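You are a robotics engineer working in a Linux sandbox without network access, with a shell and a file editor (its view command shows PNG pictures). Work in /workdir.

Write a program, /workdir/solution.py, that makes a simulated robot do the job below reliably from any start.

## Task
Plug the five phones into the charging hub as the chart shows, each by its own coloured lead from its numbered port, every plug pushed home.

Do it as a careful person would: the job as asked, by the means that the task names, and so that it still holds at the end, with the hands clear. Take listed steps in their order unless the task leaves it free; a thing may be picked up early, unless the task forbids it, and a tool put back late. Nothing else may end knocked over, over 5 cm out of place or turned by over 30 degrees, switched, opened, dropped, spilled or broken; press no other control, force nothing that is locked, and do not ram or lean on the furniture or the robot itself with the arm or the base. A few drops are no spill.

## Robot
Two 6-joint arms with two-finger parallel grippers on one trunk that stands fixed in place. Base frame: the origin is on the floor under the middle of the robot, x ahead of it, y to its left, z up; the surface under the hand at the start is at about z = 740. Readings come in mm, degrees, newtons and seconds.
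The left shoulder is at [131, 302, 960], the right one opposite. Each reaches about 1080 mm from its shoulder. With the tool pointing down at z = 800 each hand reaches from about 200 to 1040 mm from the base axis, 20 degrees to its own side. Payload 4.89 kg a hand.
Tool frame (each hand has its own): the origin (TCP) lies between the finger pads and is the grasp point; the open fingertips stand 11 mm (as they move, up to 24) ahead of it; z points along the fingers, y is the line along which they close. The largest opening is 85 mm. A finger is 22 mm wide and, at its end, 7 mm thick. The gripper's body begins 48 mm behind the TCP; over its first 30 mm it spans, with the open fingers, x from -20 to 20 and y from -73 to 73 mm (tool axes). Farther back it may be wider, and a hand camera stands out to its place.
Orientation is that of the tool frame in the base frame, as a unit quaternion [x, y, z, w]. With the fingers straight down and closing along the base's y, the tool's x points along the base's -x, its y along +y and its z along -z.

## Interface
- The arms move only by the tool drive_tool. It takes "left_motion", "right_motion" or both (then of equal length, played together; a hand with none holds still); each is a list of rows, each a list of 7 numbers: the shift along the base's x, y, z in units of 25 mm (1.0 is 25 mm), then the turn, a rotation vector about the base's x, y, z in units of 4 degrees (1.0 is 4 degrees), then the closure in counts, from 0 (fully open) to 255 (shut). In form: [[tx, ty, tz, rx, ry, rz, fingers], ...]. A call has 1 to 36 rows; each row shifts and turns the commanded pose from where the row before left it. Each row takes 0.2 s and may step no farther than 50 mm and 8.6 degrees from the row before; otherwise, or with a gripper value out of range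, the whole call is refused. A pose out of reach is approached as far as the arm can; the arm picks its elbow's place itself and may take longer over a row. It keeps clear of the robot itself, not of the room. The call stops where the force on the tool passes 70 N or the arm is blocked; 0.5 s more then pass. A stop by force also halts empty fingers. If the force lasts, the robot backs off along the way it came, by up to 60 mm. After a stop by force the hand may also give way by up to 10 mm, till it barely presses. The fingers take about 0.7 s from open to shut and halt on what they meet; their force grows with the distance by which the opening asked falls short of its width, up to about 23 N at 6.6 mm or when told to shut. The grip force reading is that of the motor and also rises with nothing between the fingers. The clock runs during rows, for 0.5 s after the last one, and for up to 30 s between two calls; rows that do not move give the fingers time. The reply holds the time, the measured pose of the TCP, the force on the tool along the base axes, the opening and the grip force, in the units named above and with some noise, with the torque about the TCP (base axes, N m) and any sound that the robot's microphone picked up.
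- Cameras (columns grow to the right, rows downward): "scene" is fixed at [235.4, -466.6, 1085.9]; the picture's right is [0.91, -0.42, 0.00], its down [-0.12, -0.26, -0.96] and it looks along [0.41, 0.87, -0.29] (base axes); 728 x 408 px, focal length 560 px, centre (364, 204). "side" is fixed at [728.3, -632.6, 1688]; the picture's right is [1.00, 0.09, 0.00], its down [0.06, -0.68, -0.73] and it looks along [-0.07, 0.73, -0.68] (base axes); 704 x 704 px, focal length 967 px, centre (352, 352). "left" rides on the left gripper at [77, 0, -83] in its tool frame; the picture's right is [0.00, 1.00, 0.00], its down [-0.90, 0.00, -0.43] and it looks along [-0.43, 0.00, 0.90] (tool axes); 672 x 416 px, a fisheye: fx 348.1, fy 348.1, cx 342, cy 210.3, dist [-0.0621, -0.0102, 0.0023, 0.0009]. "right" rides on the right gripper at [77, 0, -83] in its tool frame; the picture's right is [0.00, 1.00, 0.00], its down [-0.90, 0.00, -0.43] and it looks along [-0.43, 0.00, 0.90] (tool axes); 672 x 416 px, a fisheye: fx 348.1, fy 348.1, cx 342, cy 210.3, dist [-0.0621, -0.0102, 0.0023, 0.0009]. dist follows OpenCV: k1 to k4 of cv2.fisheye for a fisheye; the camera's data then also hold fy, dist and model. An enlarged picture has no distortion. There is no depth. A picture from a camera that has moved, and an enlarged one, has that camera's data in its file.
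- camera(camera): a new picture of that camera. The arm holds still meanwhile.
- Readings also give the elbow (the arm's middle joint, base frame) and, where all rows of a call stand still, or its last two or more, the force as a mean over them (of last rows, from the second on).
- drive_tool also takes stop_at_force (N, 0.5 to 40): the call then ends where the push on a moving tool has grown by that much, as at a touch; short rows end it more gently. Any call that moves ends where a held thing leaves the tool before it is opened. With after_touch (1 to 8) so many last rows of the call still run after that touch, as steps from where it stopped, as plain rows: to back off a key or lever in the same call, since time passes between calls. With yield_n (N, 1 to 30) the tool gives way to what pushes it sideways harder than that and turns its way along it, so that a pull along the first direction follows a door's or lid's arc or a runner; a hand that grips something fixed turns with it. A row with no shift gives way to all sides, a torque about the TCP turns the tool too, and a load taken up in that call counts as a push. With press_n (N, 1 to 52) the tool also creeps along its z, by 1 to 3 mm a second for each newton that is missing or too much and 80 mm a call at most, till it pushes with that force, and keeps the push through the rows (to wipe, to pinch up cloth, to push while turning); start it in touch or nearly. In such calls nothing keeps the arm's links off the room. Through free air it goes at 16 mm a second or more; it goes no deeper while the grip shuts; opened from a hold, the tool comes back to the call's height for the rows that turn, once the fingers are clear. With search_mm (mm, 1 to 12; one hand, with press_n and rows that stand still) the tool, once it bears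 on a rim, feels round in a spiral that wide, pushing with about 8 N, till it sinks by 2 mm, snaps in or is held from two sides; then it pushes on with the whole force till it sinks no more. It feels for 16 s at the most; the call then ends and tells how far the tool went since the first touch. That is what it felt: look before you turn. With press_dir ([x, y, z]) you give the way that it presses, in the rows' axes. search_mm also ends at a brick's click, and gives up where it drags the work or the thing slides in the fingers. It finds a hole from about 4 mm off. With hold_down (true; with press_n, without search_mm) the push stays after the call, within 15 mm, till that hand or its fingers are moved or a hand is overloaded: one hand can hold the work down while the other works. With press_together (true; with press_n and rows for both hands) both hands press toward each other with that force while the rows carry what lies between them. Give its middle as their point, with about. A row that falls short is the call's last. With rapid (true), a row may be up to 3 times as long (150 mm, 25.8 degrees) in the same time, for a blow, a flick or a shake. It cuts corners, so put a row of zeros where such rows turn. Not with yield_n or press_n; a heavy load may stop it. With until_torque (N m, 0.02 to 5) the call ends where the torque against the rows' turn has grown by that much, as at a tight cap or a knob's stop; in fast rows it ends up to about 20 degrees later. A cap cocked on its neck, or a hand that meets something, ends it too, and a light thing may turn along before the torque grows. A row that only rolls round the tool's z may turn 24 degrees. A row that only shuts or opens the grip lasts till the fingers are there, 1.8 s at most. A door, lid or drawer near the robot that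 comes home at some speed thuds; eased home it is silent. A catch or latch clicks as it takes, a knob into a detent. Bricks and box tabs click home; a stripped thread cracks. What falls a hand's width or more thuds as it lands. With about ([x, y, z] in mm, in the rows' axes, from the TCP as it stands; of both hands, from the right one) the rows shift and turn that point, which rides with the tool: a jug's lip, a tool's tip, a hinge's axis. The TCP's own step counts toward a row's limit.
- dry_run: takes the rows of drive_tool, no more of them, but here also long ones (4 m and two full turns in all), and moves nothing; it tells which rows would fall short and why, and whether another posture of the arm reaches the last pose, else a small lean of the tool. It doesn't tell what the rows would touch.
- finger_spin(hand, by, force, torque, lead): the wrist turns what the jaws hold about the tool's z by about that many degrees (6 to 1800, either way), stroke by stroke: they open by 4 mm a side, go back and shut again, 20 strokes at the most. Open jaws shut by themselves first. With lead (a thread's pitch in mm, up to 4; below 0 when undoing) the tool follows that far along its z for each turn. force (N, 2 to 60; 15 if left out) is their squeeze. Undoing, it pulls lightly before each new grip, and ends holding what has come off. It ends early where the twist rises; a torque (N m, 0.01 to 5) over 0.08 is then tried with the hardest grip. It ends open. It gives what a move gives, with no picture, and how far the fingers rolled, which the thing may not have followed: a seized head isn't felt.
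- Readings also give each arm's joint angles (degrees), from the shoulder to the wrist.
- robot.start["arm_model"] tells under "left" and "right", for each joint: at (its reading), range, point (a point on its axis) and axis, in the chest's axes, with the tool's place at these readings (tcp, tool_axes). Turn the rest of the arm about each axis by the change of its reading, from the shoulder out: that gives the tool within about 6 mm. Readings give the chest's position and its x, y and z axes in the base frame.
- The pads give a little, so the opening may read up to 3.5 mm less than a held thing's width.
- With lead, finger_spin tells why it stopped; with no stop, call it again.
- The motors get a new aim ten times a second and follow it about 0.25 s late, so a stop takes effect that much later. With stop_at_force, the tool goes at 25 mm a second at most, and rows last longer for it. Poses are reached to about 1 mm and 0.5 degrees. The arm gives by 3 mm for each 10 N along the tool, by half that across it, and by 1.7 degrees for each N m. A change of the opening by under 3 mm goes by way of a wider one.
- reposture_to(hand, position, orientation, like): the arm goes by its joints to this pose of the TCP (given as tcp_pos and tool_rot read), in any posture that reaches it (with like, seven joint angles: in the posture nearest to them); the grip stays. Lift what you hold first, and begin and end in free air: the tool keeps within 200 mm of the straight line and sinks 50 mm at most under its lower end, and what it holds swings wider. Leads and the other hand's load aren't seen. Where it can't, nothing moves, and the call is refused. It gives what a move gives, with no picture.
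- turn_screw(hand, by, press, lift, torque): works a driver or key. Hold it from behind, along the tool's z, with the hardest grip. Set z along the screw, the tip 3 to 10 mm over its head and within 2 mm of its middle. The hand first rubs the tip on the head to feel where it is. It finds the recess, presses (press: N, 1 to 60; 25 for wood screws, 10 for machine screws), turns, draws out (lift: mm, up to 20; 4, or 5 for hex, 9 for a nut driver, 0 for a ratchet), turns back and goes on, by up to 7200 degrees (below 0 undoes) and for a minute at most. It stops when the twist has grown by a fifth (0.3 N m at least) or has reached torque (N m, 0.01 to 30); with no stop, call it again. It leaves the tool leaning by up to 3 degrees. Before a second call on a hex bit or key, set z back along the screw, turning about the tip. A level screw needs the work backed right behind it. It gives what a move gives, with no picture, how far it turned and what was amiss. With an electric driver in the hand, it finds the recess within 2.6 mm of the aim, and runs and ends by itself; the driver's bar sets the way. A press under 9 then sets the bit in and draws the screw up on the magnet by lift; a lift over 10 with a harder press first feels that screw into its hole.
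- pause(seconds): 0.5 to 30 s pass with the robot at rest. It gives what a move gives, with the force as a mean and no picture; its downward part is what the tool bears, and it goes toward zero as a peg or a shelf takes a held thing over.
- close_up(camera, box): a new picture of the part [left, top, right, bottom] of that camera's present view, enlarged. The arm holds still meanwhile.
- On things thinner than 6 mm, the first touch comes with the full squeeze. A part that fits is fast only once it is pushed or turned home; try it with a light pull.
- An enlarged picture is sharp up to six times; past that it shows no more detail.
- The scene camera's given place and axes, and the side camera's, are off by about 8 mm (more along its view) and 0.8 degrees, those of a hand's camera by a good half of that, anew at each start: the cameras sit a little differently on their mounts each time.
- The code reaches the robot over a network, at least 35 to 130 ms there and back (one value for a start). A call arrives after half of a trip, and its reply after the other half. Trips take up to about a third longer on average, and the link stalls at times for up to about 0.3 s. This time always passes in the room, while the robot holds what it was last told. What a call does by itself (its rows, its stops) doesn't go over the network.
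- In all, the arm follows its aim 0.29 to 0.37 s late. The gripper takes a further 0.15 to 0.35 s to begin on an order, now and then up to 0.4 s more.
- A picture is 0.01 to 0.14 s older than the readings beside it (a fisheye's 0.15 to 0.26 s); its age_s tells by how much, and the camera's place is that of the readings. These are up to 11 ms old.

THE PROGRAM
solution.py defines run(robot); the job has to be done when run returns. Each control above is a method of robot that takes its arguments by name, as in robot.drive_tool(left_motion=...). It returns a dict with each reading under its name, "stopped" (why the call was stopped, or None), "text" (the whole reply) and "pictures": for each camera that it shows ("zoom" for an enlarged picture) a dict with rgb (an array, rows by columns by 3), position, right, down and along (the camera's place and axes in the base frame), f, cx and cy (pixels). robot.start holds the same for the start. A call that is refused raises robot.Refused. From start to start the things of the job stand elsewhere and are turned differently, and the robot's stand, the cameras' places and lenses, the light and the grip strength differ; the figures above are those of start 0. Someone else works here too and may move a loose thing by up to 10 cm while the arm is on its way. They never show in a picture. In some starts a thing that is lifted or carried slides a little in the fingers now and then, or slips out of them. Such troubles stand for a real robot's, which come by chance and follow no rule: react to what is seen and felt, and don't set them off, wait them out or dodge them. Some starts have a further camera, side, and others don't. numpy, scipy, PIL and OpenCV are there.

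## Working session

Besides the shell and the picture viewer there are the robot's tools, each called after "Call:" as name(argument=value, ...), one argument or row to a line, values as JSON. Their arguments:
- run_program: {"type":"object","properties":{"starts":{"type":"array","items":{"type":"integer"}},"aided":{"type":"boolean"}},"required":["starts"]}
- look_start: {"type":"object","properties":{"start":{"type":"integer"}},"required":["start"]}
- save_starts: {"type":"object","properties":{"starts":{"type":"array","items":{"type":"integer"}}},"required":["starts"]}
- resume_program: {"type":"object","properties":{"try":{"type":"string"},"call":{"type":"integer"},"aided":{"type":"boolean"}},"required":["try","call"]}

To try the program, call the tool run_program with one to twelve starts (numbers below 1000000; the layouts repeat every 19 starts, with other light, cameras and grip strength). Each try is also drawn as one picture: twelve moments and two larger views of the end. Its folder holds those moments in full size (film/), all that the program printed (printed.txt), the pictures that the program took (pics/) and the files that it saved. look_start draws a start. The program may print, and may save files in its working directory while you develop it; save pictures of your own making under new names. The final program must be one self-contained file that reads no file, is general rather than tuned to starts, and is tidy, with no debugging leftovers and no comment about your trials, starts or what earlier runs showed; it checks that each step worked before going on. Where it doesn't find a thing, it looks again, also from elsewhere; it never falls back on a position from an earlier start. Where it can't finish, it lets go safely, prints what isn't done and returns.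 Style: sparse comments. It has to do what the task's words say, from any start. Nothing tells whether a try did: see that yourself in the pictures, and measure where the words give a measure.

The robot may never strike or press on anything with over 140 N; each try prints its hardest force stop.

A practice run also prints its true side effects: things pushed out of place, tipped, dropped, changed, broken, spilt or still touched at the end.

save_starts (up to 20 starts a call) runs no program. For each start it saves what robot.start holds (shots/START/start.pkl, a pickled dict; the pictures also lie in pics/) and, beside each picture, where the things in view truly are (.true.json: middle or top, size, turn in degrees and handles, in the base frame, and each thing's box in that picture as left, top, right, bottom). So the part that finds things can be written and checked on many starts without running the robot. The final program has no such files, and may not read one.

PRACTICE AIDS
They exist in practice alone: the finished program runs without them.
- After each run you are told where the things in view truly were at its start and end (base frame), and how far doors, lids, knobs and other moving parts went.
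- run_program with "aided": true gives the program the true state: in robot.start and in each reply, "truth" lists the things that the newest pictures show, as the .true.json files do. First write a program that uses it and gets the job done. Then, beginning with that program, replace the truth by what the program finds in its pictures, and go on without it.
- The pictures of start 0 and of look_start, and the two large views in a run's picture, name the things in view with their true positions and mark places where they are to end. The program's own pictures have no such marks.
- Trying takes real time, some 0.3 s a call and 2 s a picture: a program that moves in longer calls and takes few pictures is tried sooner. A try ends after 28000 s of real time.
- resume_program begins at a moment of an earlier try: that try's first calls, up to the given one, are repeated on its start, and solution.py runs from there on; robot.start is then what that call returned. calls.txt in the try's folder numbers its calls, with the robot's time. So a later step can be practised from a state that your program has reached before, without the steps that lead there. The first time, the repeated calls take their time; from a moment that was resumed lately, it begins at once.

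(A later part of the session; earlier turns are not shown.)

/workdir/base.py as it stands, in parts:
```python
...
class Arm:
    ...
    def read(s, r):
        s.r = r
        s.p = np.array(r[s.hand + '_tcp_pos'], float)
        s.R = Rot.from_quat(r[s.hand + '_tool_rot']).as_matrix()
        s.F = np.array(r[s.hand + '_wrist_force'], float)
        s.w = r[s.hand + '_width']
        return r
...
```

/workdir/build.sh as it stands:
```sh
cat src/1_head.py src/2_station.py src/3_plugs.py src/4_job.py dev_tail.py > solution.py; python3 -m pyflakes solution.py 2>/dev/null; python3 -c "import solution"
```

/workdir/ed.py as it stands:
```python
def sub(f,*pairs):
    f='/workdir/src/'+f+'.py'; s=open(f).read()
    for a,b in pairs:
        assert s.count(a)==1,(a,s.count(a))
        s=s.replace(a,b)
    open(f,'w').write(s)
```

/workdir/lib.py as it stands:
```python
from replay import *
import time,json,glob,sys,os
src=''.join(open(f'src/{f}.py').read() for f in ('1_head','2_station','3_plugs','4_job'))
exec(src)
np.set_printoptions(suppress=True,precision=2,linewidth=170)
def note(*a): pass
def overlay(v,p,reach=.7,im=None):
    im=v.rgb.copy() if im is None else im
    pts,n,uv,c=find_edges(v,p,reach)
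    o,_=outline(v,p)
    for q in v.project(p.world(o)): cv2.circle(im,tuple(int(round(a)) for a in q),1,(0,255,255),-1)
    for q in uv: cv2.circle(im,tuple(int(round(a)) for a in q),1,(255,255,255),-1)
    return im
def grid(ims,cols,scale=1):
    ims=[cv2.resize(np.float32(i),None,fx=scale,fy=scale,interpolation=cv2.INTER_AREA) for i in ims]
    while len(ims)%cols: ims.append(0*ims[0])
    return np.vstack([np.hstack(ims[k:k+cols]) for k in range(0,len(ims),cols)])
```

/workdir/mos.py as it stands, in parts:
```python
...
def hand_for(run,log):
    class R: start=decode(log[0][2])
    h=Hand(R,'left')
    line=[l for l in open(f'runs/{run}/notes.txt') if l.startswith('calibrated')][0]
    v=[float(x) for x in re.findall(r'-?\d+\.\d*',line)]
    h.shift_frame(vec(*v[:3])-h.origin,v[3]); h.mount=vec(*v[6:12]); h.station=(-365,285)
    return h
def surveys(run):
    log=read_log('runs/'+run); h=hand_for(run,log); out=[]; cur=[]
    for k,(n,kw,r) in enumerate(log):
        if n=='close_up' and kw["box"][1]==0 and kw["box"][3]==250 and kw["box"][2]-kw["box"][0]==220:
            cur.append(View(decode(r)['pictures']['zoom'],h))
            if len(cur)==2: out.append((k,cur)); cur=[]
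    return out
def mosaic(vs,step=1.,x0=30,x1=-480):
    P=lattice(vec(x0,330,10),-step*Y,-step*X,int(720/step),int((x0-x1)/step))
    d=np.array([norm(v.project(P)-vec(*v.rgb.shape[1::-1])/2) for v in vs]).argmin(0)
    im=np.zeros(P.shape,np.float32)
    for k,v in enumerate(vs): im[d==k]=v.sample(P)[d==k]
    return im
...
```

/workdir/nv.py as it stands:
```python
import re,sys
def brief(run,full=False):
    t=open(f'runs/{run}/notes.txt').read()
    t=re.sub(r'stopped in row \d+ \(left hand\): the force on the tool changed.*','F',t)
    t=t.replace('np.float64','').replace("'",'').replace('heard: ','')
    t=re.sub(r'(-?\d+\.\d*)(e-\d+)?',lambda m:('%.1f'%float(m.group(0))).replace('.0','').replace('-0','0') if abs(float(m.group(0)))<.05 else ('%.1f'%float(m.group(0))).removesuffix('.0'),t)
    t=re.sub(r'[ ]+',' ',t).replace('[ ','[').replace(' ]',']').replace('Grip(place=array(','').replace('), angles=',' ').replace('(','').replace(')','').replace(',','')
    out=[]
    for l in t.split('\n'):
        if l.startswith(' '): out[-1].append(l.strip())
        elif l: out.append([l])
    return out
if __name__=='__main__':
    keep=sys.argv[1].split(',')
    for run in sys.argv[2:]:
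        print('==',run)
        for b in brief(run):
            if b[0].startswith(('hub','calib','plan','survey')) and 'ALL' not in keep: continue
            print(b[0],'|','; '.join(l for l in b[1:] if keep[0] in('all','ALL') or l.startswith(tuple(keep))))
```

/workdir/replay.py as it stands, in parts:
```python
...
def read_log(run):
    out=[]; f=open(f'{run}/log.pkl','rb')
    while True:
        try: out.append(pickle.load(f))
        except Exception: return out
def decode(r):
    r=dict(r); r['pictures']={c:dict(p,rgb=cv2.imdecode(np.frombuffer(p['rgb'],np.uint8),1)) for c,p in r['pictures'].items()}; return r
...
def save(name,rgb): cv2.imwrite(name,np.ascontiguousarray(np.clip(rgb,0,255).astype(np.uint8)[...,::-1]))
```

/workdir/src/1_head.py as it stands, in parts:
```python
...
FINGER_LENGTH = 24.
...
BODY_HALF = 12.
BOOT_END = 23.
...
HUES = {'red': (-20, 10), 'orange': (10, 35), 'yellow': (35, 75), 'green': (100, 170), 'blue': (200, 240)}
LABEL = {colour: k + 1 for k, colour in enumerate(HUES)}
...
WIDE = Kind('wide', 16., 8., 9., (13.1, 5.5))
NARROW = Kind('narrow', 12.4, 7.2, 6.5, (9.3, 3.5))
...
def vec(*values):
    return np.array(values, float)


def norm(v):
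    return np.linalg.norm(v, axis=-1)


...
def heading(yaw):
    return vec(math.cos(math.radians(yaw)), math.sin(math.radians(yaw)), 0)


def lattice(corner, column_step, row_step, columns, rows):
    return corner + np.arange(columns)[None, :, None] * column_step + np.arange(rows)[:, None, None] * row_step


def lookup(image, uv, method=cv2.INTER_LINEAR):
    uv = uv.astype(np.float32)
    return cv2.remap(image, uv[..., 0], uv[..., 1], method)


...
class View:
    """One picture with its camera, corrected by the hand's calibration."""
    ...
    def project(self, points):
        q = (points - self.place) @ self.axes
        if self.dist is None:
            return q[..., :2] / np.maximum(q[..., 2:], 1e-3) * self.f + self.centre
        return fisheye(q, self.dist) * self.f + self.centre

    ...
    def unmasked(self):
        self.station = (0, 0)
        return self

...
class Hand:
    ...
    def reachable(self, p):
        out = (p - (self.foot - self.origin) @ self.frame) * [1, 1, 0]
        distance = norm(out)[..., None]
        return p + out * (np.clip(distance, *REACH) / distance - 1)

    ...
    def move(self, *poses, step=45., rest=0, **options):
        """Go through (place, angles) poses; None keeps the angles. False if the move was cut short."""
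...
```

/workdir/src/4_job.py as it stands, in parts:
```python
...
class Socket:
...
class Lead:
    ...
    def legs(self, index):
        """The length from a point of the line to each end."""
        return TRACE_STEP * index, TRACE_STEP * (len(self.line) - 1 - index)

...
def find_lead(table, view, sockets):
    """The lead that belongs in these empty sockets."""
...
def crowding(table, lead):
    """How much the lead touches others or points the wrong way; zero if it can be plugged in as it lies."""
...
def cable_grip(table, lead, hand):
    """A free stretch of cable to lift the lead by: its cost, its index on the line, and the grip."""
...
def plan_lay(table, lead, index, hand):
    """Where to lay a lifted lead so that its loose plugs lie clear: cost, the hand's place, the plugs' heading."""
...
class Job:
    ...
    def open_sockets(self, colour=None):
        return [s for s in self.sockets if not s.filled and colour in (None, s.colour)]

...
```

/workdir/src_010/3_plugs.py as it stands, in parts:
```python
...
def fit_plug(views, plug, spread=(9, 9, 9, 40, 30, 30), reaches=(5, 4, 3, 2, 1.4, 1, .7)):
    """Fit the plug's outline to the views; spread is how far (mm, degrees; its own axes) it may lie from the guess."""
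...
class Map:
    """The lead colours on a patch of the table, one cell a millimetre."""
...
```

```bash
cd /workdir; python3 - <<'E'
from ed import sub
sub('4_job',('''            hand.move((hand.aim + 5 * Z, None))
            drawn = hand.reachable(hand.aim + back / norm(back) * leg / 4) * [1, 1, 0]
            way = [(hand.aim + 25 * Z, None), (drawn + (end[2] + leg + 55) * Z, None),
                   (over + (leg + 55) * Z, angles), (over + (leg + 15) * Z, None), (end + 6 * Z, None)]
''','''            hand.move((hand.aim + 5 * Z, None))
            drawn = vec(*(hand.aim + back / norm(back) * leg / 4)[:2], end[2])
            high = [hand.reachable(lead.slack(index, p + (leg + rise) * Z)) for p, rise in ((drawn, 55), (over, 55), (over, 15))]
            way = [(hand.aim + 20 * Z, None), (high[0], None), (high[1], angles), (high[2], None), (end + 6 * Z, None)]
'''),
('''    def course(self''','''    def slack(self, index, place):
        """The nearest place at the same height where the hand can hold this point without pulling on a socket."""
        if not self.begun:
            return place
        out = place - self.sockets[0].partner.place + (BODY_HALF + BOOT_END) * X
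        allowed = math.sqrt(max(1, (self.legs(index)[1] - 65) ** 2 - (out[..., 2].max() - FINGER_LENGTH) ** 2))
        out = out * [1, 1, 0]
        return place - out * np.maximum(0, 1 - allowed / norm(out)[..., None])

    def course(self'''),
('''            out = targets - first.partner.place * [1, 1, 0] + 35 * X
            cost = (np.maximum(0, norm(out) - legs[1] + 80) + np.maximum(0, legs[1] - 160 - norm(out)) / 20
                    + np.abs(first.side * out[:, 1] - 70) / 40)
''','''            out = targets - first.partner.place
            above = targets + (legs[0] + 40) * Z + legs[0] / 2 * ahead
            cost = (norm(lead.slack(index, above) - above) + np.maximum(0, legs[1] - 110 - norm(out)) / 20
                    + np.abs(first.side * out[:, 1] - 60) / 40)
'''),
('''        colours = [colour for colour in HUES if self.open_sockets(colour)]
        hand.closure = 0
''','''        hand.closure = 0
'''),
('''            leads = [find_lead(self.table, views[0], self.open_sockets(colour)) for colour in colours]
''','''            for socket in self.sockets:
                socket.filled = socket.filled and shows_plug(views, socket)
            empty = filter(None, map(self.open_sockets, HUES))
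            leads = [find_lead(self.table, views[0], sockets) for sockets in empty]
'''),
('''def end_plug''','''def shows_plug(views, socket):
    patch = lattice(socket.place + vec(-30, -4, 4), X, Y, 16, 9)
    seen = [lookup(view.labels, view.project(patch), cv2.INTER_NEAREST) == LABEL[socket.colour] for view in views]
    return np.max(seen, 0).mean() > .15


def end_plug'''))
E
cat > t6.py <<'E'
from mos import *
# offline check of tracing and planning on survey pictures
def sockets():
    out=[]
    for c,a,b in zip(('green','red','yellow','blue','orange'),(80,40,0,-40,-80),(-160,240,-240,160,-320)):
        p=Socket('',c,WIDE,vec(0,a,36)); p.partner=Socket('',c,NARROW,vec(0,b,36),p); out+=[p,p.partner]
    return out
px=lambda p:(int((330-p[1])/1.5),int((30-p[0])/1.5))
ims=[]
for arg in sys.argv[1:]:
  run,idx=arg.split(':'); h=hand_for(run,read_log('runs/'+run)); SS=surveys(run)
  for i in eval(idx+','):
    k,vs=SS[i]
    table=Map(vs,(-490,-435),(500,850)); S=sockets(); im=mosaic(vs,1.5); txt=[]
    for s in S:
        patch=lattice(s.place+vec(-30,-4,4),X,Y,16,9)
        f=np.max([lookup(v.labels,v.project(patch),cv2.INTER_NEAREST)==LABEL[s.colour] for v in vs],0).mean(); s.filled=f>.5; txt.append(round(float(f),1))
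    print(run,i,txt)
    for c in HUES:
        op=[s for s in S if s.colour==c and not s.filled]
        l=find_lead(table,vs[0],op) if op else None
        if not l: continue
        for q in l.line: cv2.circle(im,px(q),1,(255,255,255),-1)
        cst,k,g=cable_grip(table,l,h); d,t,yaw=plan_lay(table,l,k,h)
        print('  ',c,'crowd %.1f grip %.1f %d lay %.1f'%(crowding(table,l),cst,k,d),t,yaw,'course %.0f'%l.course(2) if l.begun else '')
        cv2.arrowedLine(im,px(g.place),px(t),(0,0,0),1); cv2.line(im,px(t),px(t+60*heading(yaw)),(0,255,255),1)
    ims.append(im)
save('v/a.png',grid(ims,3))
E
sh build.sh; python3 t6.py 010_start11:0,8,11,15 010_start0:0,9,18 010_start7:10,15
```

```text
010_start11 0 [0.0, 0.0, 0.0, 0.0, 0.0, 0.0, 0.0, 0.0, 0.0, 0.0]
   red crowd 1.6 grip 0.0 24 lay 2.1 [-420.  225.    0.] 0 
   orange crowd 0.0 grip 0.0 24 lay 0.6 [-390. -225.    0.] 0 
   yellow crowd 4.5 grip 1.5 18 lay 1.7 [-390.  -25.    0.] 0 
   green crowd 1.6 grip 0.2 25 lay 2.0 [-430.  -95.    0.] 0 
   blue crowd 8.3 grip 2.0 16 lay 1.2 [-390.   -5.    0.] 0 
010_start11 8 [1.0, 0.9, 1.0, 1.0, 0.0, 0.0, 0.0, 0.0, 1.0, 0.9]
   yellow crowd 9.7 grip 1.8 17 lay 1.7 [-390.  -25.    0.] 0 
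   blue crowd 11.5 grip 1.8 17 lay 1.0 [-380.    5.    0.] 0 
010_start11 11 [1.0, 0.9, 1.0, 1.0, 0.0, 0.0, 1.0, 0.0, 1.0, 0.9]
   yellow crowd 3.0 grip 0.0 24 lay 0.7 [-390. -155.    0.] 0 
   blue crowd 1.8 grip 0.0 8 lay 0.1 [-280.   15.    0.] 60.0 course 30
010_start11 15 [1.0, 0.9, 1.0, 1.0, 1.0, 0.0, 1.0, 1.0, 1.0, 0.9]
   yellow crowd 4.1 grip 3.6 14 lay 0.1 [-180.  -55.    0.] -90.0 course 120
010_start0 0 [0.0, 0.0, 0.0, 0.0, 0.0, 0.0, 0.0, 0.0, 0.0, 0.0]
   red crowd 0.0 grip 0.0 24 lay 0.2 [-380.  135.    0.] 0 
   orange crowd 0.0 grip 1.5 18 lay 0.7 [-390. -235.    0.] 0 
   yellow crowd 4.0 grip 0.0 24 lay 1.2 [-390. -185.    0.] 0 
   green crowd 3.2 grip 0.2 23 lay 2.2 [-370.   75.    0.] 0 
   blue crowd 1.5 grip 1.2 19 lay 3.9 [-420.  245.    0.] 0 
010_start0 9 [0.0, 0.0, 1.0, 0.9, 0.0, 0.9, 0.0, 0.0, 1.0, 0.9]
   yellow crowd 1.6 grip 0.5 10 lay 0.1 [-180. -175.    0.] 60.0 course 150
   green crowd 3.6 grip 0.5 22 lay 2.4 [-380.   95.    0.] 0 
   blue crowd 6.9 grip 0.8 27 lay 3.0 [-390.  235.    0.] 0 
010_start0 18 [1.0, 0.0, 1.0, 0.9, 1.0, 1.0, 0.0, 0.0, 1.0, 1.0]
   green crowd 1.6 grip 0.0 8 lay 0.1 [-280.   15.    0.] -60.0 course -150
   blue crowd 2.6 grip 0.0 24 lay 2.2 [-380.  -65.    0.] 0 
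010_start7 10 [0.9, 0.0, 1.0, 0.9, 1.0, 1.0, 0.0, 0.0, 1.0, 1.0]
   green crowd 5.3 grip 1.5 14 lay 0.1 [-180.   25.    0.] -90.0 course -100
   blue crowd 7.6 grip 0.0 24 lay 2.7 [-390.  -95.    0.] 0 
010_start7 15 [0.9, 0.0, 0.9, 0.9, 1.0, 1.0, 1.0, 0.0, 1.0, 1.0]
   green crowd 5.5 grip 1.2 13 lay 1.6 [-210.   85.    0.] -60.0 course -80
   blue crowd 4.3 grip 1.2 13 lay 0.9 [-190.  -15.    0.] 90.0 course 60
```

View /workdir/v/a.png

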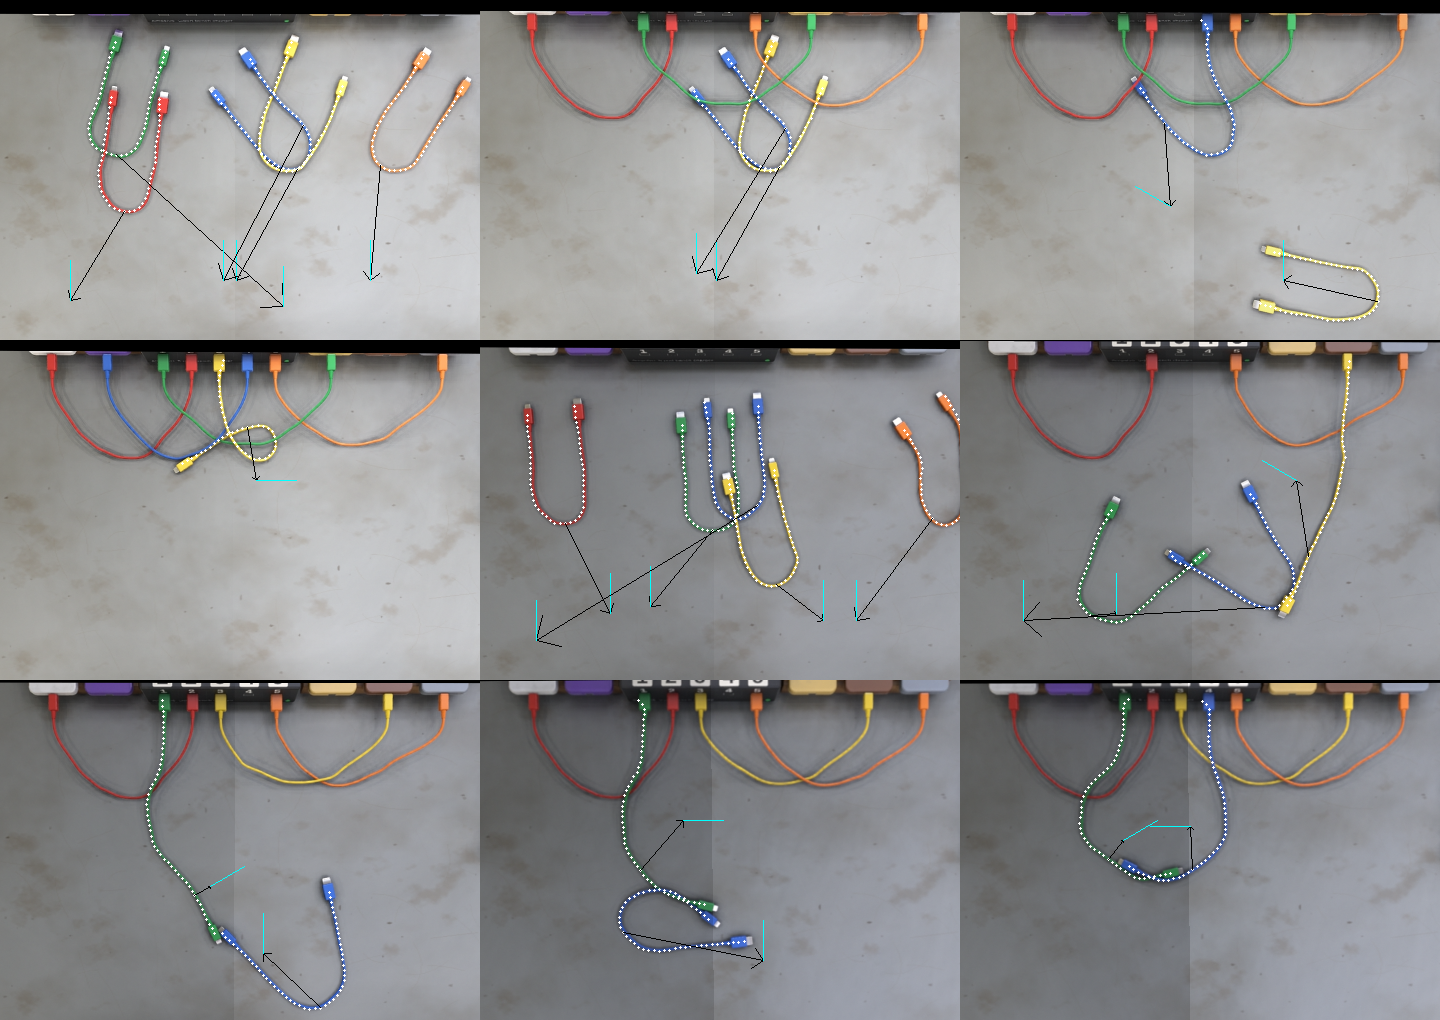

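Call:
run_program(
  starts=[0,1,2,4,5,7,8,11],
)

```text
start 0: the program ran to its end; ended at 621 s after 328 calls; force stops 0; side effects: none; picture: runs/013_start0/film.png
truly, at the start (base frame, mm): red charging lead middle [545.0, 560.0, 742.0]; wide red plug middle [648.0, 531.0, 744.0], turned -85.0 degrees; narrow red plug middle [640.0, 606.0, 744.0], turned -85.0 degrees; green charging lead middle [531.0, 329.0, 742.0]; wide green plug middle [627.0, 375.0, 744.0], turned -86.0 degrees; narrow green plug middle [634.0, 299.0, 744.0], turned -86.0 degrees; blue charging lead middle [554.0, 290.0, 743.0]; wide blue plug middle [656.0, 259.0, 744.0], turned -86.0 degrees; narrow blue plug middle [650.0, 335.0, 744.0], turned -86.0 degrees; yellow charging lead middle [450.0, 245.0, 744.0]; wide yellow plug middle [535.0, 303.0, 745.0], turned -78.0 degrees; narrow yellow plug middle [558.0, 235.0, 744.0], turned -78.0 degrees; orange charging lead middle [547.0, -23.0, 742.0]; wide orange plug middle [619.0, 39.0, 744.0], turned -56.0 degrees; narrow orange plug middle [660.0, -25.0, 744.0], turned -56.0 degrees; spray pump middle [520.0, -80.0, 784.0], turned -90.0 degrees
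truly, at the end (base frame, mm): red charging lead middle [626.0, 485.0, 759.0]; wide red plug middle [712.0, 385.0, 776.0], turned -90.0 degrees; narrow red plug middle [711.0, 585.0, 776.0], turned -90.0 degrees; green charging lead middle [634.0, 305.0, 762.0]; wide green plug middle [712.0, 425.0, 776.0], turned -90.0 degrees; narrow green plug middle [711.0, 185.0, 776.0], turned -90.0 degrees; blue charging lead middle [625.0, 405.0, 761.0]; wide blue plug middle [712.0, 305.0, 776.0], turned -90.0 degrees; narrow blue plug middle [711.0, 505.0, 776.0], turned -90.0 degrees; yellow charging lead middle [633.0, 226.0, 763.0]; wide yellow plug middle [712.0, 345.0, 776.0], turned -90.0 degrees; narrow yellow plug middle [711.0, 106.0, 776.0], turned -90.0 degrees; orange charging lead middle [636.0, 150.0, 759.0]; wide orange plug middle [712.0, 265.0, 777.0], turned -90.0 degrees; narrow orange plug middle [711.0, 25.0, 776.0], turned -90.0 degrees; spray bottle middle [510.0, -253.0, 778.0], turned -90.0 degrees
Not done: [] {} {'yellow': 1, 'blue': 1}
wall 754 cpu 26 calls 328

start 1: the program ran to its end; ended at 669 s after 333 calls; force stops 0; side effects: none; picture: runs/013_start1/film.png
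truly, at the start (base frame, mm): red charging lead middle [487.0, 575.0, 742.0]; wide red plug middle [587.0, 535.0, 744.0], turned -91.0 degrees; narrow red plug middle [587.0, 611.0, 744.0], turned -91.0 degrees; green charging lead middle [508.0, 339.0, 742.0]; wide green plug middle [608.0, 376.0, 744.0], turned -91.0 degrees; narrow green plug middle [606.0, 300.0, 744.0], turned -90.0 degrees; blue charging lead middle [582.0, 387.0, 743.0]; wide blue plug middle [685.0, 358.0, 744.0], turned -85.0 degrees; narrow blue plug middle [678.0, 433.0, 744.0], turned -85.0 degrees; yellow charging lead middle [607.0, 160.0, 742.0]; wide yellow plug middle [695.0, 213.0, 744.0], turned -74.0 degrees; narrow yellow plug middle [715.0, 139.0, 744.0], turned -74.0 degrees; orange charging lead middle [492.0, 20.0, 742.0]; wide orange plug middle [558.0, 105.0, 744.0], turned -59.0 degrees; narrow orange plug middle [596.0, 40.0, 744.0], turned -59.0 degrees; spray pump middle [520.0, -80.0, 784.0], turned -90.0 degrees
truly, at the end (base frame, mm): red charging lead middle [625.0, 485.0, 759.0]; wide red plug middle [712.0, 385.0, 776.0], turned -90.0 degrees; narrow red plug middle [711.0, 584.0, 776.0], turned -90.0 degrees; green charging lead middle [633.0, 305.0, 764.0]; wide green plug middle [712.0, 425.0, 777.0], turned -90.0 degrees; narrow green plug middle [711.0, 185.0, 776.0], turned -90.0 degrees; blue charging lead middle [625.0, 405.0, 760.0]; wide blue plug middle [712.0, 305.0, 776.0], turned -90.0 degrees; narrow blue plug middle [711.0, 505.0, 776.0], turned -90.0 degrees; yellow charging lead middle [635.0, 228.0, 759.0]; wide yellow plug middle [712.0, 345.0, 776.0], turned -90.0 degrees; narrow yellow plug middle [711.0, 105.0, 776.0], turned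 -90.0 degrees; orange charging lead middle [635.0, 145.0, 759.0]; wide orange plug middle [712.0, 265.0, 776.0], turned -90.0 degrees; narrow orange plug middle [711.0, 25.0, 776.0], turned -90.0 degrees; spray bottle middle [510.0, -253.0, 778.0], turned -90.0 degrees
Not done: [] {} {'yellow': 1, 'green': 1, 'blue': 1}
wall 805 cpu 28 calls 333

start 2: the program ran to its end; ended at 696 s after 334 calls; force stops 0; side effects: none; picture: runs/013_start2/film.png
truly, at the start (base frame, mm): red charging lead middle [579.0, 543.0, 742.0]; wide red plug middle [683.0, 517.0, 744.0], turned -84.0 degrees; narrow red plug middle [673.0, 592.0, 744.0], turned -84.0 degrees; green charging lead middle [512.0, 468.0, 742.0]; wide green plug middle [619.0, 474.0, 744.0], turned -107.0 degrees; narrow green plug middle [596.0, 402.0, 744.0], turned -107.0 degrees; blue charging lead middle [513.0, 316.0, 743.0]; wide blue plug middle [610.0, 280.0, 744.0], turned -85.0 degrees; narrow blue plug middle [615.0, 357.0, 744.0], turned -86.0 degrees; yellow charging lead middle [457.0, 247.0, 742.0]; wide yellow plug middle [555.0, 290.0, 744.0], turned -89.0 degrees; narrow yellow plug middle [558.0, 213.0, 744.0], turned -88.0 degrees; orange charging lead middle [591.0, 54.0, 742.0]; wide orange plug middle [680.0, 114.0, 744.0], turned -77.0 degrees; narrow orange plug middle [696.0, 40.0, 744.0], turned -77.0 degrees; spray pump middle [520.0, -80.0, 784.0], turned -90.0 degrees
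truly, at the end (base frame, mm): red charging lead middle [625.0, 485.0, 759.0]; wide red plug middle [712.0, 385.0, 776.0], turned -90.0 degrees; narrow red plug middle [711.0, 585.0, 776.0], turned -90.0 degrees; green charging lead middle [633.0, 306.0, 763.0]; wide green plug middle [712.0, 425.0, 776.0], turned -90.0 degrees; narrow green plug middle [711.0, 185.0, 776.0], turned -90.0 degrees; blue charging lead middle [625.0, 405.0, 760.0]; wide blue plug middle [712.0, 305.0, 776.0], turned -90.0 degrees; narrow blue plug middle [711.0, 505.0, 776.0], turned -90.0 degrees; yellow charging lead middle [634.0, 226.0, 760.0]; wide yellow plug middle [712.0, 345.0, 776.0], turned -90.0 degrees; narrow yellow plug middle [711.0, 106.0, 776.0], turned -90.0 degrees; orange charging lead middle [635.0, 145.0, 759.0]; wide orange plug middle [712.0, 265.0, 776.0], turned -90.0 degrees; narrow orange plug middle [711.0, 25.0, 776.0], turned -90.0 degrees; spray bottle middle [510.0, -253.0, 778.0], turned -90.0 degrees
Not done: [] {} {'yellow': 1, 'blue': 1, 'green': 1}
wall 881 cpu 28 calls 334

start 4: the program ran to its end; ended at 701 s after 367 calls; force stops 0; side effects: none; picture: runs/013_start4/film.png
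truly, at the start (base frame, mm): red charging lead middle [534.0, 612.0, 742.0]; wide red plug middle [607.0, 534.0, 744.0], turned -116.0 degrees; narrow red plug middle [639.0, 603.0, 744.0], turned -116.0 degrees; green charging lead middle [495.0, 370.0, 743.0]; wide green plug middle [603.0, 385.0, 744.0], turned -101.0 degrees; narrow green plug middle [581.0, 312.0, 744.0], turned -102.0 degrees; blue charging lead middle [562.0, 397.0, 742.0]; wide blue plug middle [664.0, 365.0, 744.0], turned -86.0 degrees; narrow blue plug middle [658.0, 441.0, 744.0], turned -86.0 degrees; yellow charging lead middle [619.0, 178.0, 742.0]; wide yellow plug middle [713.0, 202.0, 744.0], turned -98.0 degrees; narrow yellow plug middle [701.0, 127.0, 744.0], turned -98.0 degrees; orange charging lead middle [450.0, 180.0, 742.0]; wide orange plug middle [557.0, 177.0, 744.0], turned -113.0 degrees; narrow orange plug middle [526.0, 107.0, 744.0], turned -113.0 degrees; spray pump middle [520.0, -80.0, 784.0], turned -90.0 degrees
truly, at the end (base frame, mm): red charging lead middle [627.0, 484.0, 759.0]; wide red plug middle [712.0, 385.0, 776.0], turned -90.0 degrees; narrow red plug middle [711.0, 585.0, 776.0], turned -90.0 degrees; green charging lead middle [633.0, 305.0, 763.0]; wide green plug middle [712.0, 425.0, 776.0], turned -90.0 degrees; narrow green plug middle [711.0, 185.0, 776.0], turned -90.0 degrees; blue charging lead middle [626.0, 405.0, 759.0]; wide blue plug middle [712.0, 305.0, 776.0], turned -90.0 degrees; narrow blue plug middle [711.0, 505.0, 776.0], turned -90.0 degrees; yellow charging lead middle [640.0, 225.0, 758.0]; wide yellow plug middle [712.0, 345.0, 776.0], turned -90.0 degrees; narrow yellow plug middle [711.0, 105.0, 776.0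], turned -90.0 degrees; orange charging lead middle [635.0, 145.0, 759.0]; wide orange plug middle [712.0, 265.0, 776.0], turned -90.0 degrees; narrow orange plug middle [711.0, 25.0, 776.0], turned -90.0 degrees; spray bottle middle [510.0, -253.0, 778.0], turned -90.0 degrees
Not done: [] {'red': 1} {'red': 1, 'green': 1, 'blue': 1}
wall 842 cpu 30 calls 367

start 5: the program ran to its end; ended at 812 s after 397 calls; force stops 0; side effects: none; picture: runs/013_start5/film.png
truly, at the start (base frame, mm): red charging lead middle [580.0, 577.0, 742.0]; wide red plug middle [673.0, 523.0, 744.0], turned -100.0 degrees; narrow red plug middle [684.0, 598.0, 744.0], turned -100.0 degrees; green charging lead middle [576.0, 398.0, 742.0]; wide green plug middle [664.0, 460.0, 744.0], turned -76.0 degrees; narrow green plug middle [681.0, 386.0, 744.0], turned -76.0 degrees; blue charging lead middle [559.0, 195.0, 742.0]; wide blue plug middle [664.0, 178.0, 744.0], turned -79.0 degrees; narrow blue plug middle [648.0, 252.0, 744.0], turned -79.0 degrees; yellow charging lead middle [491.0, 196.0, 743.0]; wide yellow plug middle [597.0, 213.0, 745.0], turned -100.0 degrees; narrow yellow plug middle [580.0, 140.0, 744.0], turned -101.0 degrees; orange charging lead middle [527.0, 88.0, 742.0]; wide orange plug middle [634.0, 82.0, 744.0], turned -114.0 degrees; narrow orange plug middle [601.0, 13.0, 744.0], turned -114.0 degrees; spray pump middle [520.0, -80.0, 784.0], turned -90.0 degrees
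truly, at the end (base frame, mm): red charging lead middle [626.0, 486.0, 759.0]; wide red plug middle [712.0, 385.0, 776.0], turned -90.0 degrees; narrow red plug middle [711.0, 585.0, 776.0], turned -90.0 degrees; green charging lead middle [633.0, 306.0, 763.0]; wide green plug middle [712.0, 425.0, 776.0], turned -90.0 degrees; narrow green plug middle [711.0, 186.0, 776.0], turned -90.0 degrees; blue charging lead middle [626.0, 405.0, 759.0]; wide blue plug middle [712.0, 305.0, 776.0], turned -90.0 degrees; narrow blue plug middle [711.0, 505.0, 776.0], turned -90.0 degrees; yellow charging lead middle [633.0, 226.0, 763.0]; wide yellow plug middle [712.0, 345.0, 776.0], turned -90.0 degrees; narrow yellow plug middle [711.0, 105.0, 776.0], turned -90.0 degrees; orange charging lead middle [637.0, 147.0, 759.0]; wide orange plug middle [712.0, 265.0, 776.0], turned -90.0 degrees; narrow orange plug middle [711.0, 25.0, 776.0], turned -90.0 degrees; spray bottle middle [510.0, -253.0, 778.0], turned -90.0 degrees
Not done: [] {'orange': 1} {'green': 1, 'blue': 1, 'orange': 1, 'yellow': 1}
wall 1010 cpu 32 calls 397

start 7: the program ran to its end; ended at 618 s after 321 calls; force stops 0; side effects: none; picture: runs/013_start7/film.png
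truly, at the start (base frame, mm): red charging lead middle [672.0, 654.0, 742.0]; wide red plug middle [774.0, 620.0, 744.0], turned -88.0 degrees; narrow red plug middle [770.0, 696.0, 744.0], turned -88.0 degrees; green charging lead middle [608.0, 425.0, 744.0]; wide green plug middle [679.0, 506.0, 744.0], turned -61.0 degrees; narrow green plug middle [712.0, 439.0, 744.0], turned -63.0 degrees; blue charging lead middle [617.0, 338.0, 744.0]; wide blue plug middle [721.0, 308.0, 744.0], turned -84.0 degrees; narrow blue plug middle [710.0, 382.0, 744.0], turned -83.0 degrees; yellow charging lead middle [711.0, 172.0, 742.0]; wide yellow plug middle [810.0, 214.0, 744.0], turned -88.0 degrees; narrow yellow plug middle [811.0, 138.0, 744.0], turned -88.0 degrees; orange charging lead middle [639.0, 36.0, 742.0]; wide orange plug middle [711.0, 109.0, 744.0], turned -58.0 degrees; narrow orange plug middle [750.0, 44.0, 744.0], turned -58.0 degrees; spray pump middle [620.0, -30.0, 784.0], turned -90.0 degrees
truly, at the end (base frame, mm): red charging lead middle [726.0, 536.0, 759.0]; wide red plug middle [812.0, 435.0, 776.0], turned -90.0 degrees; narrow red plug middle [811.0, 636.0, 776.0], turned -90.0 degrees; green charging lead middle [734.0, 356.0, 763.0]; wide green plug middle [812.0, 475.0, 776.0], turned -90.0 degrees; narrow green plug middle [811.0, 235.0, 776.0], turned -90.0 degrees; blue charging lead middle [725.0, 455.0, 761.0]; wide blue plug middle [812.0, 355.0, 776.0], turned -90.0 degrees; narrow blue plug middle [811.0, 556.0, 776.0], turned -90.0 degrees; yellow charging lead middle [735.0, 275.0, 758.0]; wide yellow plug middle [812.0, 395.0, 776.0], turned -90.0 degrees; narrow yellow plug middle [811.0, 155.0, 776.0], turned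 -90.0 degrees; orange charging lead middle [734.0, 198.0, 760.0]; wide orange plug middle [812.0, 315.0, 776.0], turned -90.0 degrees; narrow orange plug middle [811.0, 75.0, 776.0], turned -90.0 degrees; spray bottle middle [610.0, -203.0, 778.0], turned -90.0 degrees
Not done: [] {} {'green': 1, 'blue': 1}
wall 765 cpu 27 calls 321

start 8: the program ran to its end; ended at 673 s after 338 calls; force stops 0; side effects: none; picture: runs/013_start8/film.png
truly, at the start (base frame, mm): red charging lead middle [544.0, 525.0, 742.0]; wide red plug middle [642.0, 480.0, 744.0], turned -94.0 degrees; narrow red plug middle [646.0, 556.0, 744.0], turned -94.0 degrees; green charging lead middle [644.0, 406.0, 742.0]; wide green plug middle [747.0, 435.0, 744.0], turned -95.0 degrees; narrow green plug middle [739.0, 360.0, 744.0], turned -95.0 degrees; blue charging lead middle [663.0, 361.0, 744.0]; wide blue plug middle [761.0, 319.0, 744.0], turned -92.0 degrees; narrow blue plug middle [763.0, 395.0, 744.0], turned -93.0 degrees; yellow charging lead middle [697.0, 289.0, 742.0]; wide yellow plug middle [801.0, 263.0, 744.0], turned -125.0 degrees; narrow yellow plug middle [757.0, 201.0, 744.0], turned -125.0 degrees; orange charging lead middle [585.0, 86.0, 742.0]; wide orange plug middle [671.0, 150.0, 744.0], turned -74.0 degrees; narrow orange plug middle [691.0, 77.0, 744.0], turned -74.0 degrees; spray pump middle [620.0, -30.0, 784.0], turned -90.0 degrees
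truly, at the end (base frame, mm): red charging lead middle [726.0, 535.0, 759.0]; wide red plug middle [812.0, 435.0, 776.0], turned -90.0 degrees; narrow red plug middle [811.0, 635.0, 776.0], turned -90.0 degrees; green charging lead middle [733.0, 356.0, 764.0]; wide green plug middle [812.0, 475.0, 776.0], turned -90.0 degrees; narrow green plug middle [811.0, 235.0, 776.0], turned -90.0 degrees; blue charging lead middle [725.0, 454.0, 762.0]; wide blue plug middle [812.0, 355.0, 776.0], turned -90.0 degrees; narrow blue plug middle [811.0, 555.0, 776.0], turned -90.0 degrees; yellow charging lead middle [736.0, 278.0, 759.0]; wide yellow plug middle [812.0, 395.0, 776.0], turned -90.0 degrees; narrow yellow plug middle [811.0, 155.0, 776.0], turned -90.0 degrees; orange charging lead middle [734.0, 196.0, 760.0]; wide orange plug middle [812.0, 315.0, 776.0], turned -90.0 degrees; narrow orange plug middle [811.0, 75.0, 776.0], turned -90.0 degrees; spray bottle middle [610.0, -203.0, 778.0], turned -90.0 degrees
Not done: [] {'yellow': 1} {'green': 1, 'blue': 1, 'yellow': 1}
wall 857 cpu 29 calls 338

start 11: the program ran to its end; ended at 919 s after 391 calls; force stops 0; side effects: none; picture: runs/013_start11/film.png
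truly, at the start (base frame, mm): red charging lead middle [504.0, 484.0, 743.0]; wide red plug middle [598.0, 433.0, 744.0], turned -98.0 degrees; narrow red plug middle [608.0, 508.0, 744.0], turned -98.0 degrees; green charging lead middle [585.0, 495.0, 742.0]; wide green plug middle [691.0, 504.0, 744.0], turned -106.0 degrees; narrow green plug middle [669.0, 431.0, 744.0], turned -106.0 degrees; blue charging lead middle [561.0, 261.0, 743.0]; wide blue plug middle [667.0, 301.0, 745.0], turned -56.0 degrees; narrow blue plug middle [609.0, 347.0, 744.0], turned -52.0 degrees; yellow charging lead middle [564.0, 240.0, 744.0]; wide yellow plug middle [684.0, 239.0, 744.0], turned -111.0 degrees; narrow yellow plug middle [623.0, 162.0, 744.0], turned -109.0 degrees; orange charging lead middle [561.0, 64.0, 742.0]; wide orange plug middle [666.0, 42.0, 744.0], turned -123.0 degrees; narrow orange plug middle [624.0, -21.0, 744.0], turned -123.0 degrees; spray pump middle [520.0, -80.0, 784.0], turned -90.0 degrees
truly, at the end (base frame, mm): red charging lead middle [628.0, 482.0, 759.0]; wide red plug middle [712.0, 385.0, 776.0], turned -90.0 degrees; narrow red plug middle [711.0, 585.0, 776.0], turned -90.0 degrees; green charging lead middle [634.0, 305.0, 762.0]; wide green plug middle [712.0, 425.0, 776.0], turned -90.0 degrees; narrow green plug middle [711.0, 185.0, 776.0], turned -90.0 degrees; blue charging lead middle [626.0, 403.0, 759.0]; wide blue plug middle [712.0, 305.0, 776.0], turned -90.0 degrees; narrow blue plug middle [711.0, 506.0, 775.0], turned -90.0 degrees; yellow charging lead middle [633.0, 225.0, 764.0]; wide yellow plug middle [712.0, 345.0, 776.0], turned -90.0 degrees; narrow yellow plug middle [711.0, 105.0, 776.0],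 turned -90.0 degrees; orange charging lead middle [635.0, 145.0, 759.0]; wide orange plug middle [712.0, 265.0, 776.0], turned -90.0 degrees; narrow orange plug middle [711.0, 25.0, 776.0], turned -90.0 degrees; spray bottle middle [510.0, -253.0, 778.0], turned -90.0 degrees
Not done: [] {'red': 1} {'red': 2, 'green': 1, 'yellow': 2, 'blue': 2}
wall 1138 cpu 34 calls 391
```

```bash
cd /workdir; rm -rf runs/*/pics; cat > odd.py <<'E'
import sys,re,glob,numpy as np
from nv import brief
num=lambda s:[float(x) for x in re.findall(r'-?\d+\.?\d*(?:e-?\d+)?',s)]
S={'insp':[], 'after':[], 'loc':[], 'held':[], 'sock':[], 'short':[]}
for run in sorted(r[5:] for a in sys.argv[1:] for r in glob.glob(f'runs/{a}*')):
    n=-1
    for b in brief(run):
        t='; '.join(b[1:])
        n+=b[0].startswith('survey')
        if b[0].startswith('take') and (t.count('pushed')!=1 or 'snap' not in t or 'seated' not in t or 'lay down' in t) or b[0].startswith('shift') and 'carried True' not in t or b[0].startswith(('reseat','lost')):
            print(run,f'#{n}',b[0],'|',t[:700])
    sec=None
    for l in open(f'runs/{run}/notes.txt'):
        if not l.startswith(' '): sec=l.split()[0]
        if l.startswith('  seated'): S['insp' if sec!='take' else 'after'].append(num(l[l.index('['):])+['phone' in l])
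        if l.startswith('  located'): S['loc'].append(num(l))
        if l.startswith('  held'): S['held'].append(num(l))
        if l.startswith('  socket'): S['sock'].append(num(l))
        if l.startswith('  pushed'): S['short'].append(num(l)[:1])
np.set_printoptions(suppress=True,precision=2,linewidth=170)
for k,v in S.items():
    if v: v=np.array(v); print(k,len(v),'min',v.min(0),'max',v.max(0))
v=np.array(S['insp'])
for p in(0,1): w=v[v[:,-1]==p]; print('insp phone',p,np.percentile(w[:,0],[0,5,50,95,100]),np.percentile(w[:,6],[0,5,50]))
E
python3 odd.py 013
```

```text
013_start11 #4 take red [-219 134.1 4] t 229.8 call 112 | located wide [-216.5 132.9 4] [-87.8 2.9 2.6] 0.7; grip None
013_start4 #1 take red [-103 163 4] t 85.5 call 54 | located wide [-103.9 163.6 3.8] [-35.7 0.1 -4.8] 0.8; grip [-105.1 164.5 0] -35.7 0.1 0 opening=26.6; down [0.1 -1.1 2.3] [-0.4 1.1 -0.2] None
013_start5 #7 take orange [-63 -251.2 4] t 410.6 call 206 | located wide [-61.5 -250.6 4.5] [8.1 -0.5 -0.3] 0.9; grip [-63  -250.8 0] 8.1 -0.5 0 opening=26; down [0.6 0.7 -0.4] [-0.3 -0.3 1.4] None; width 15.8; guess [0.8 -0.8 -20.7] [0 0 -0.3]; held [1.2 0.1 -20.7] [0 1 0] 0.9 w 15.8; held [-0.6 -0.5 -21] [0 1.5 -0.1] 0.9 w 15.8; failed 15.8 None; lay down [-90 -85.2 24] 0
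013_start8 #5 take yellow [-14 -138.8 4] t 280.7 call 130 | not located
insp 80 min [-0.21 -0.92 -0.26 -0.46 -0.48 -0.14  0.62  0.  ] max [2.35 1.   0.17 0.28 0.5  0.19 0.98 1.  ]
after 80 min [-0.19 -0.58 -0.35 -0.31 -0.98 -0.3   0.6   0.  ] max [1.37 1.   0.1  0.58 1.84 0.68 0.96 1.  ]
loc 83 min [-283.3  -367.3     2.83 -100.69   -1.73  -12.19    0.65] max [-10.87 282.94   4.68  91.17   2.92  45.76   0.93]
held 162 min [ -0.6   -0.63 -24.35  -0.4   -6.1   -0.2    0.64  12.1 ] max [  7.91   1.2  -19.92   0.36   2.12   0.12   0.99  16.2 ]
sock 80 min [-0.46 -0.33  0.   -0.08] max [1.15 0.63 0.   0.92]
short 80 min [-1.52] max [0.48]
insp phone 0 [-0.21 -0.08  0.39  1.8   2.35] [0.62 0.65 0.8 ]
insp phone 1 [0.22 0.47 0.81 1.35 1.56] [0.89 0.9  0.95]
```

```bash
cd /workdir; cat > t7.py <<'E'
from mos import *
# refit of the inspection pictures
def insp(run):
    log=read_log('runs/'+run); h=hand_for(run,log)
    L=open(f'runs/{run}/notes.txt').read().split('\n')
    plan=eval([l for l in L if l.startswith('plan')][0][5:])
    k0=int([l for l in L if l.startswith('inspect')][-1].split()[1])
    S=[]
    for k,(c,p) in enumerate(plan): S+=[Socket(c,c,WIDE,vec(0,80-40*k,36)),Socket(c,c,NARROW,vec(*p))]
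    S.sort(key=lambda s:s.place[1])
    V=[View(decode(r)['pictures']['zoom'],h).unmasked() for n,kw,r in log[k0+1:] if n=='close_up']
    return list(zip(S,V))
if __name__=='__main__':
  R=[]
  for run in sorted(r[5:] for r in glob.glob('runs/013*')):
    for s,v in insp(run):
        p=fit_plug([v],s.plug,(6,5,.5,2,2,20),(8,6,4,2.5,1.4,1,.7)); R.append((p.place[0]+12,run,s,v,p))
  R.sort(key=lambda r:-r[0]); ims=[]
  for d,run,s,v,p in R[:4]+R[-2:]:
    print(round(d,2),run,s.colour,s.kind.name,round(p.score,2)); im=overlay(v,p); c=v.project(p.place).astype(int); ims.append(im[c[1]-170:c[1]+170,c[0]-120:c[0]+120])
  save('v/a.png',grid(ims,6))
E
python3 t7.py
```

```text
2.32 013_start0 red wide 0.65
2.27 013_start4 orange narrow 0.97
2.26 013_start11 red narrow 0.97
2.21 013_start4 yellow narrow 0.93
-0.07 013_start7 orange wide 0.8
-0.32 013_start7 green wide 0.85
```

View /workdir/v/a.png

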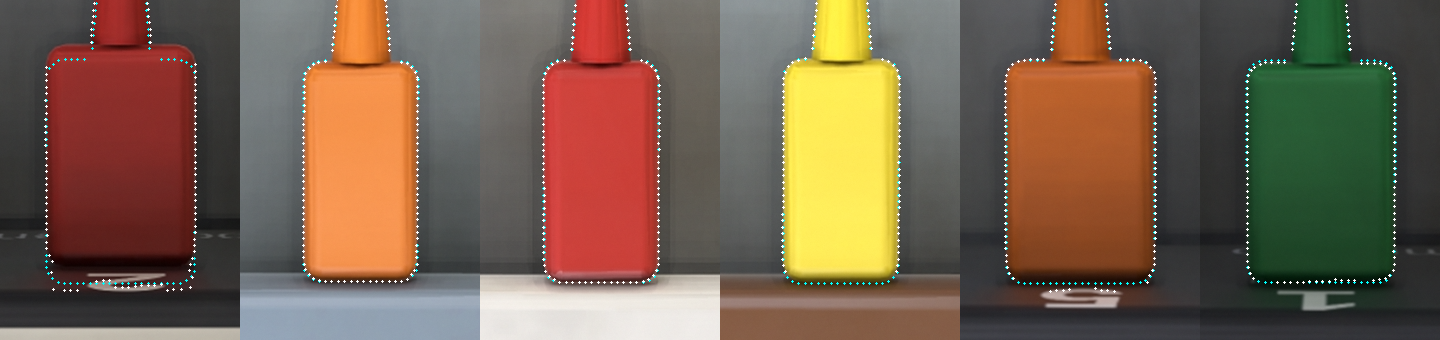

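```bash
cd /workdir; python3 mos.py 013_start11 "range(0,18)" 2; python3 nv.py carried 013_start11 | grep shift | cut -c1-200
```

```text
shift red 24 [-285.2 153.2 -0.3] -109 0 0 opening=20 [-420 225.1 0] 0 t 132 call 75 | carried True [-419 225.8 31.9] 2.7 [0.1 0 -0.8] None
shift red 8 [-220.2 199 -0.3] -90 0 0 opening=20 [-280 175.1 0] -60 t 244.5 call 121 | carried True [-278.3 175.9 31.9] 2.5 [1 0.8 -0.5] None
shift green 24 [-202.2 163.9 -0.3] 74.5 0 0 opening=20 [-380 45.1 0] 0 t 329.4 call 156 | carried True [-380.7 45.2 31.6] 3 [0.3 -0.7 0.7] None
shift yellow 29 [-224.3  -112.1 -0.3] 110.5 0 0 opening=20 [-400 -44.9 0] 0 t 474.8 call 219 | carried True [-399.5 -43.4 32.1] 2.7 [0.5 -0.9 -0.4] None
shift blue 15 [-335.4 -84.6 -0.3] 14.5 0 0 opening=20 [-390 185.1 0] 0 t 530.4 call 233 | carried True [-389.3 187.7 33] 2.6 [-0.6 -0.3 -0.2] None
shift blue 24 [-365.4 243.8 -0.3] 39.5 0 0 opening=20 [-380 55.1 0] 0 t 603.3 call 250 | carried True [-379.4 58.3 32.8] 2.9 [0.1 -0.5 -0.3] None
shift yellow 29 [-429.5  -95 -0.3] 130.5 0 0 opening=20 [-390 -124.9 0] 0 t 749.2 call 312 | carried True [-388.8 -122.8 32.2] 2.3 [-0.2 -0.4 0.2] None
```

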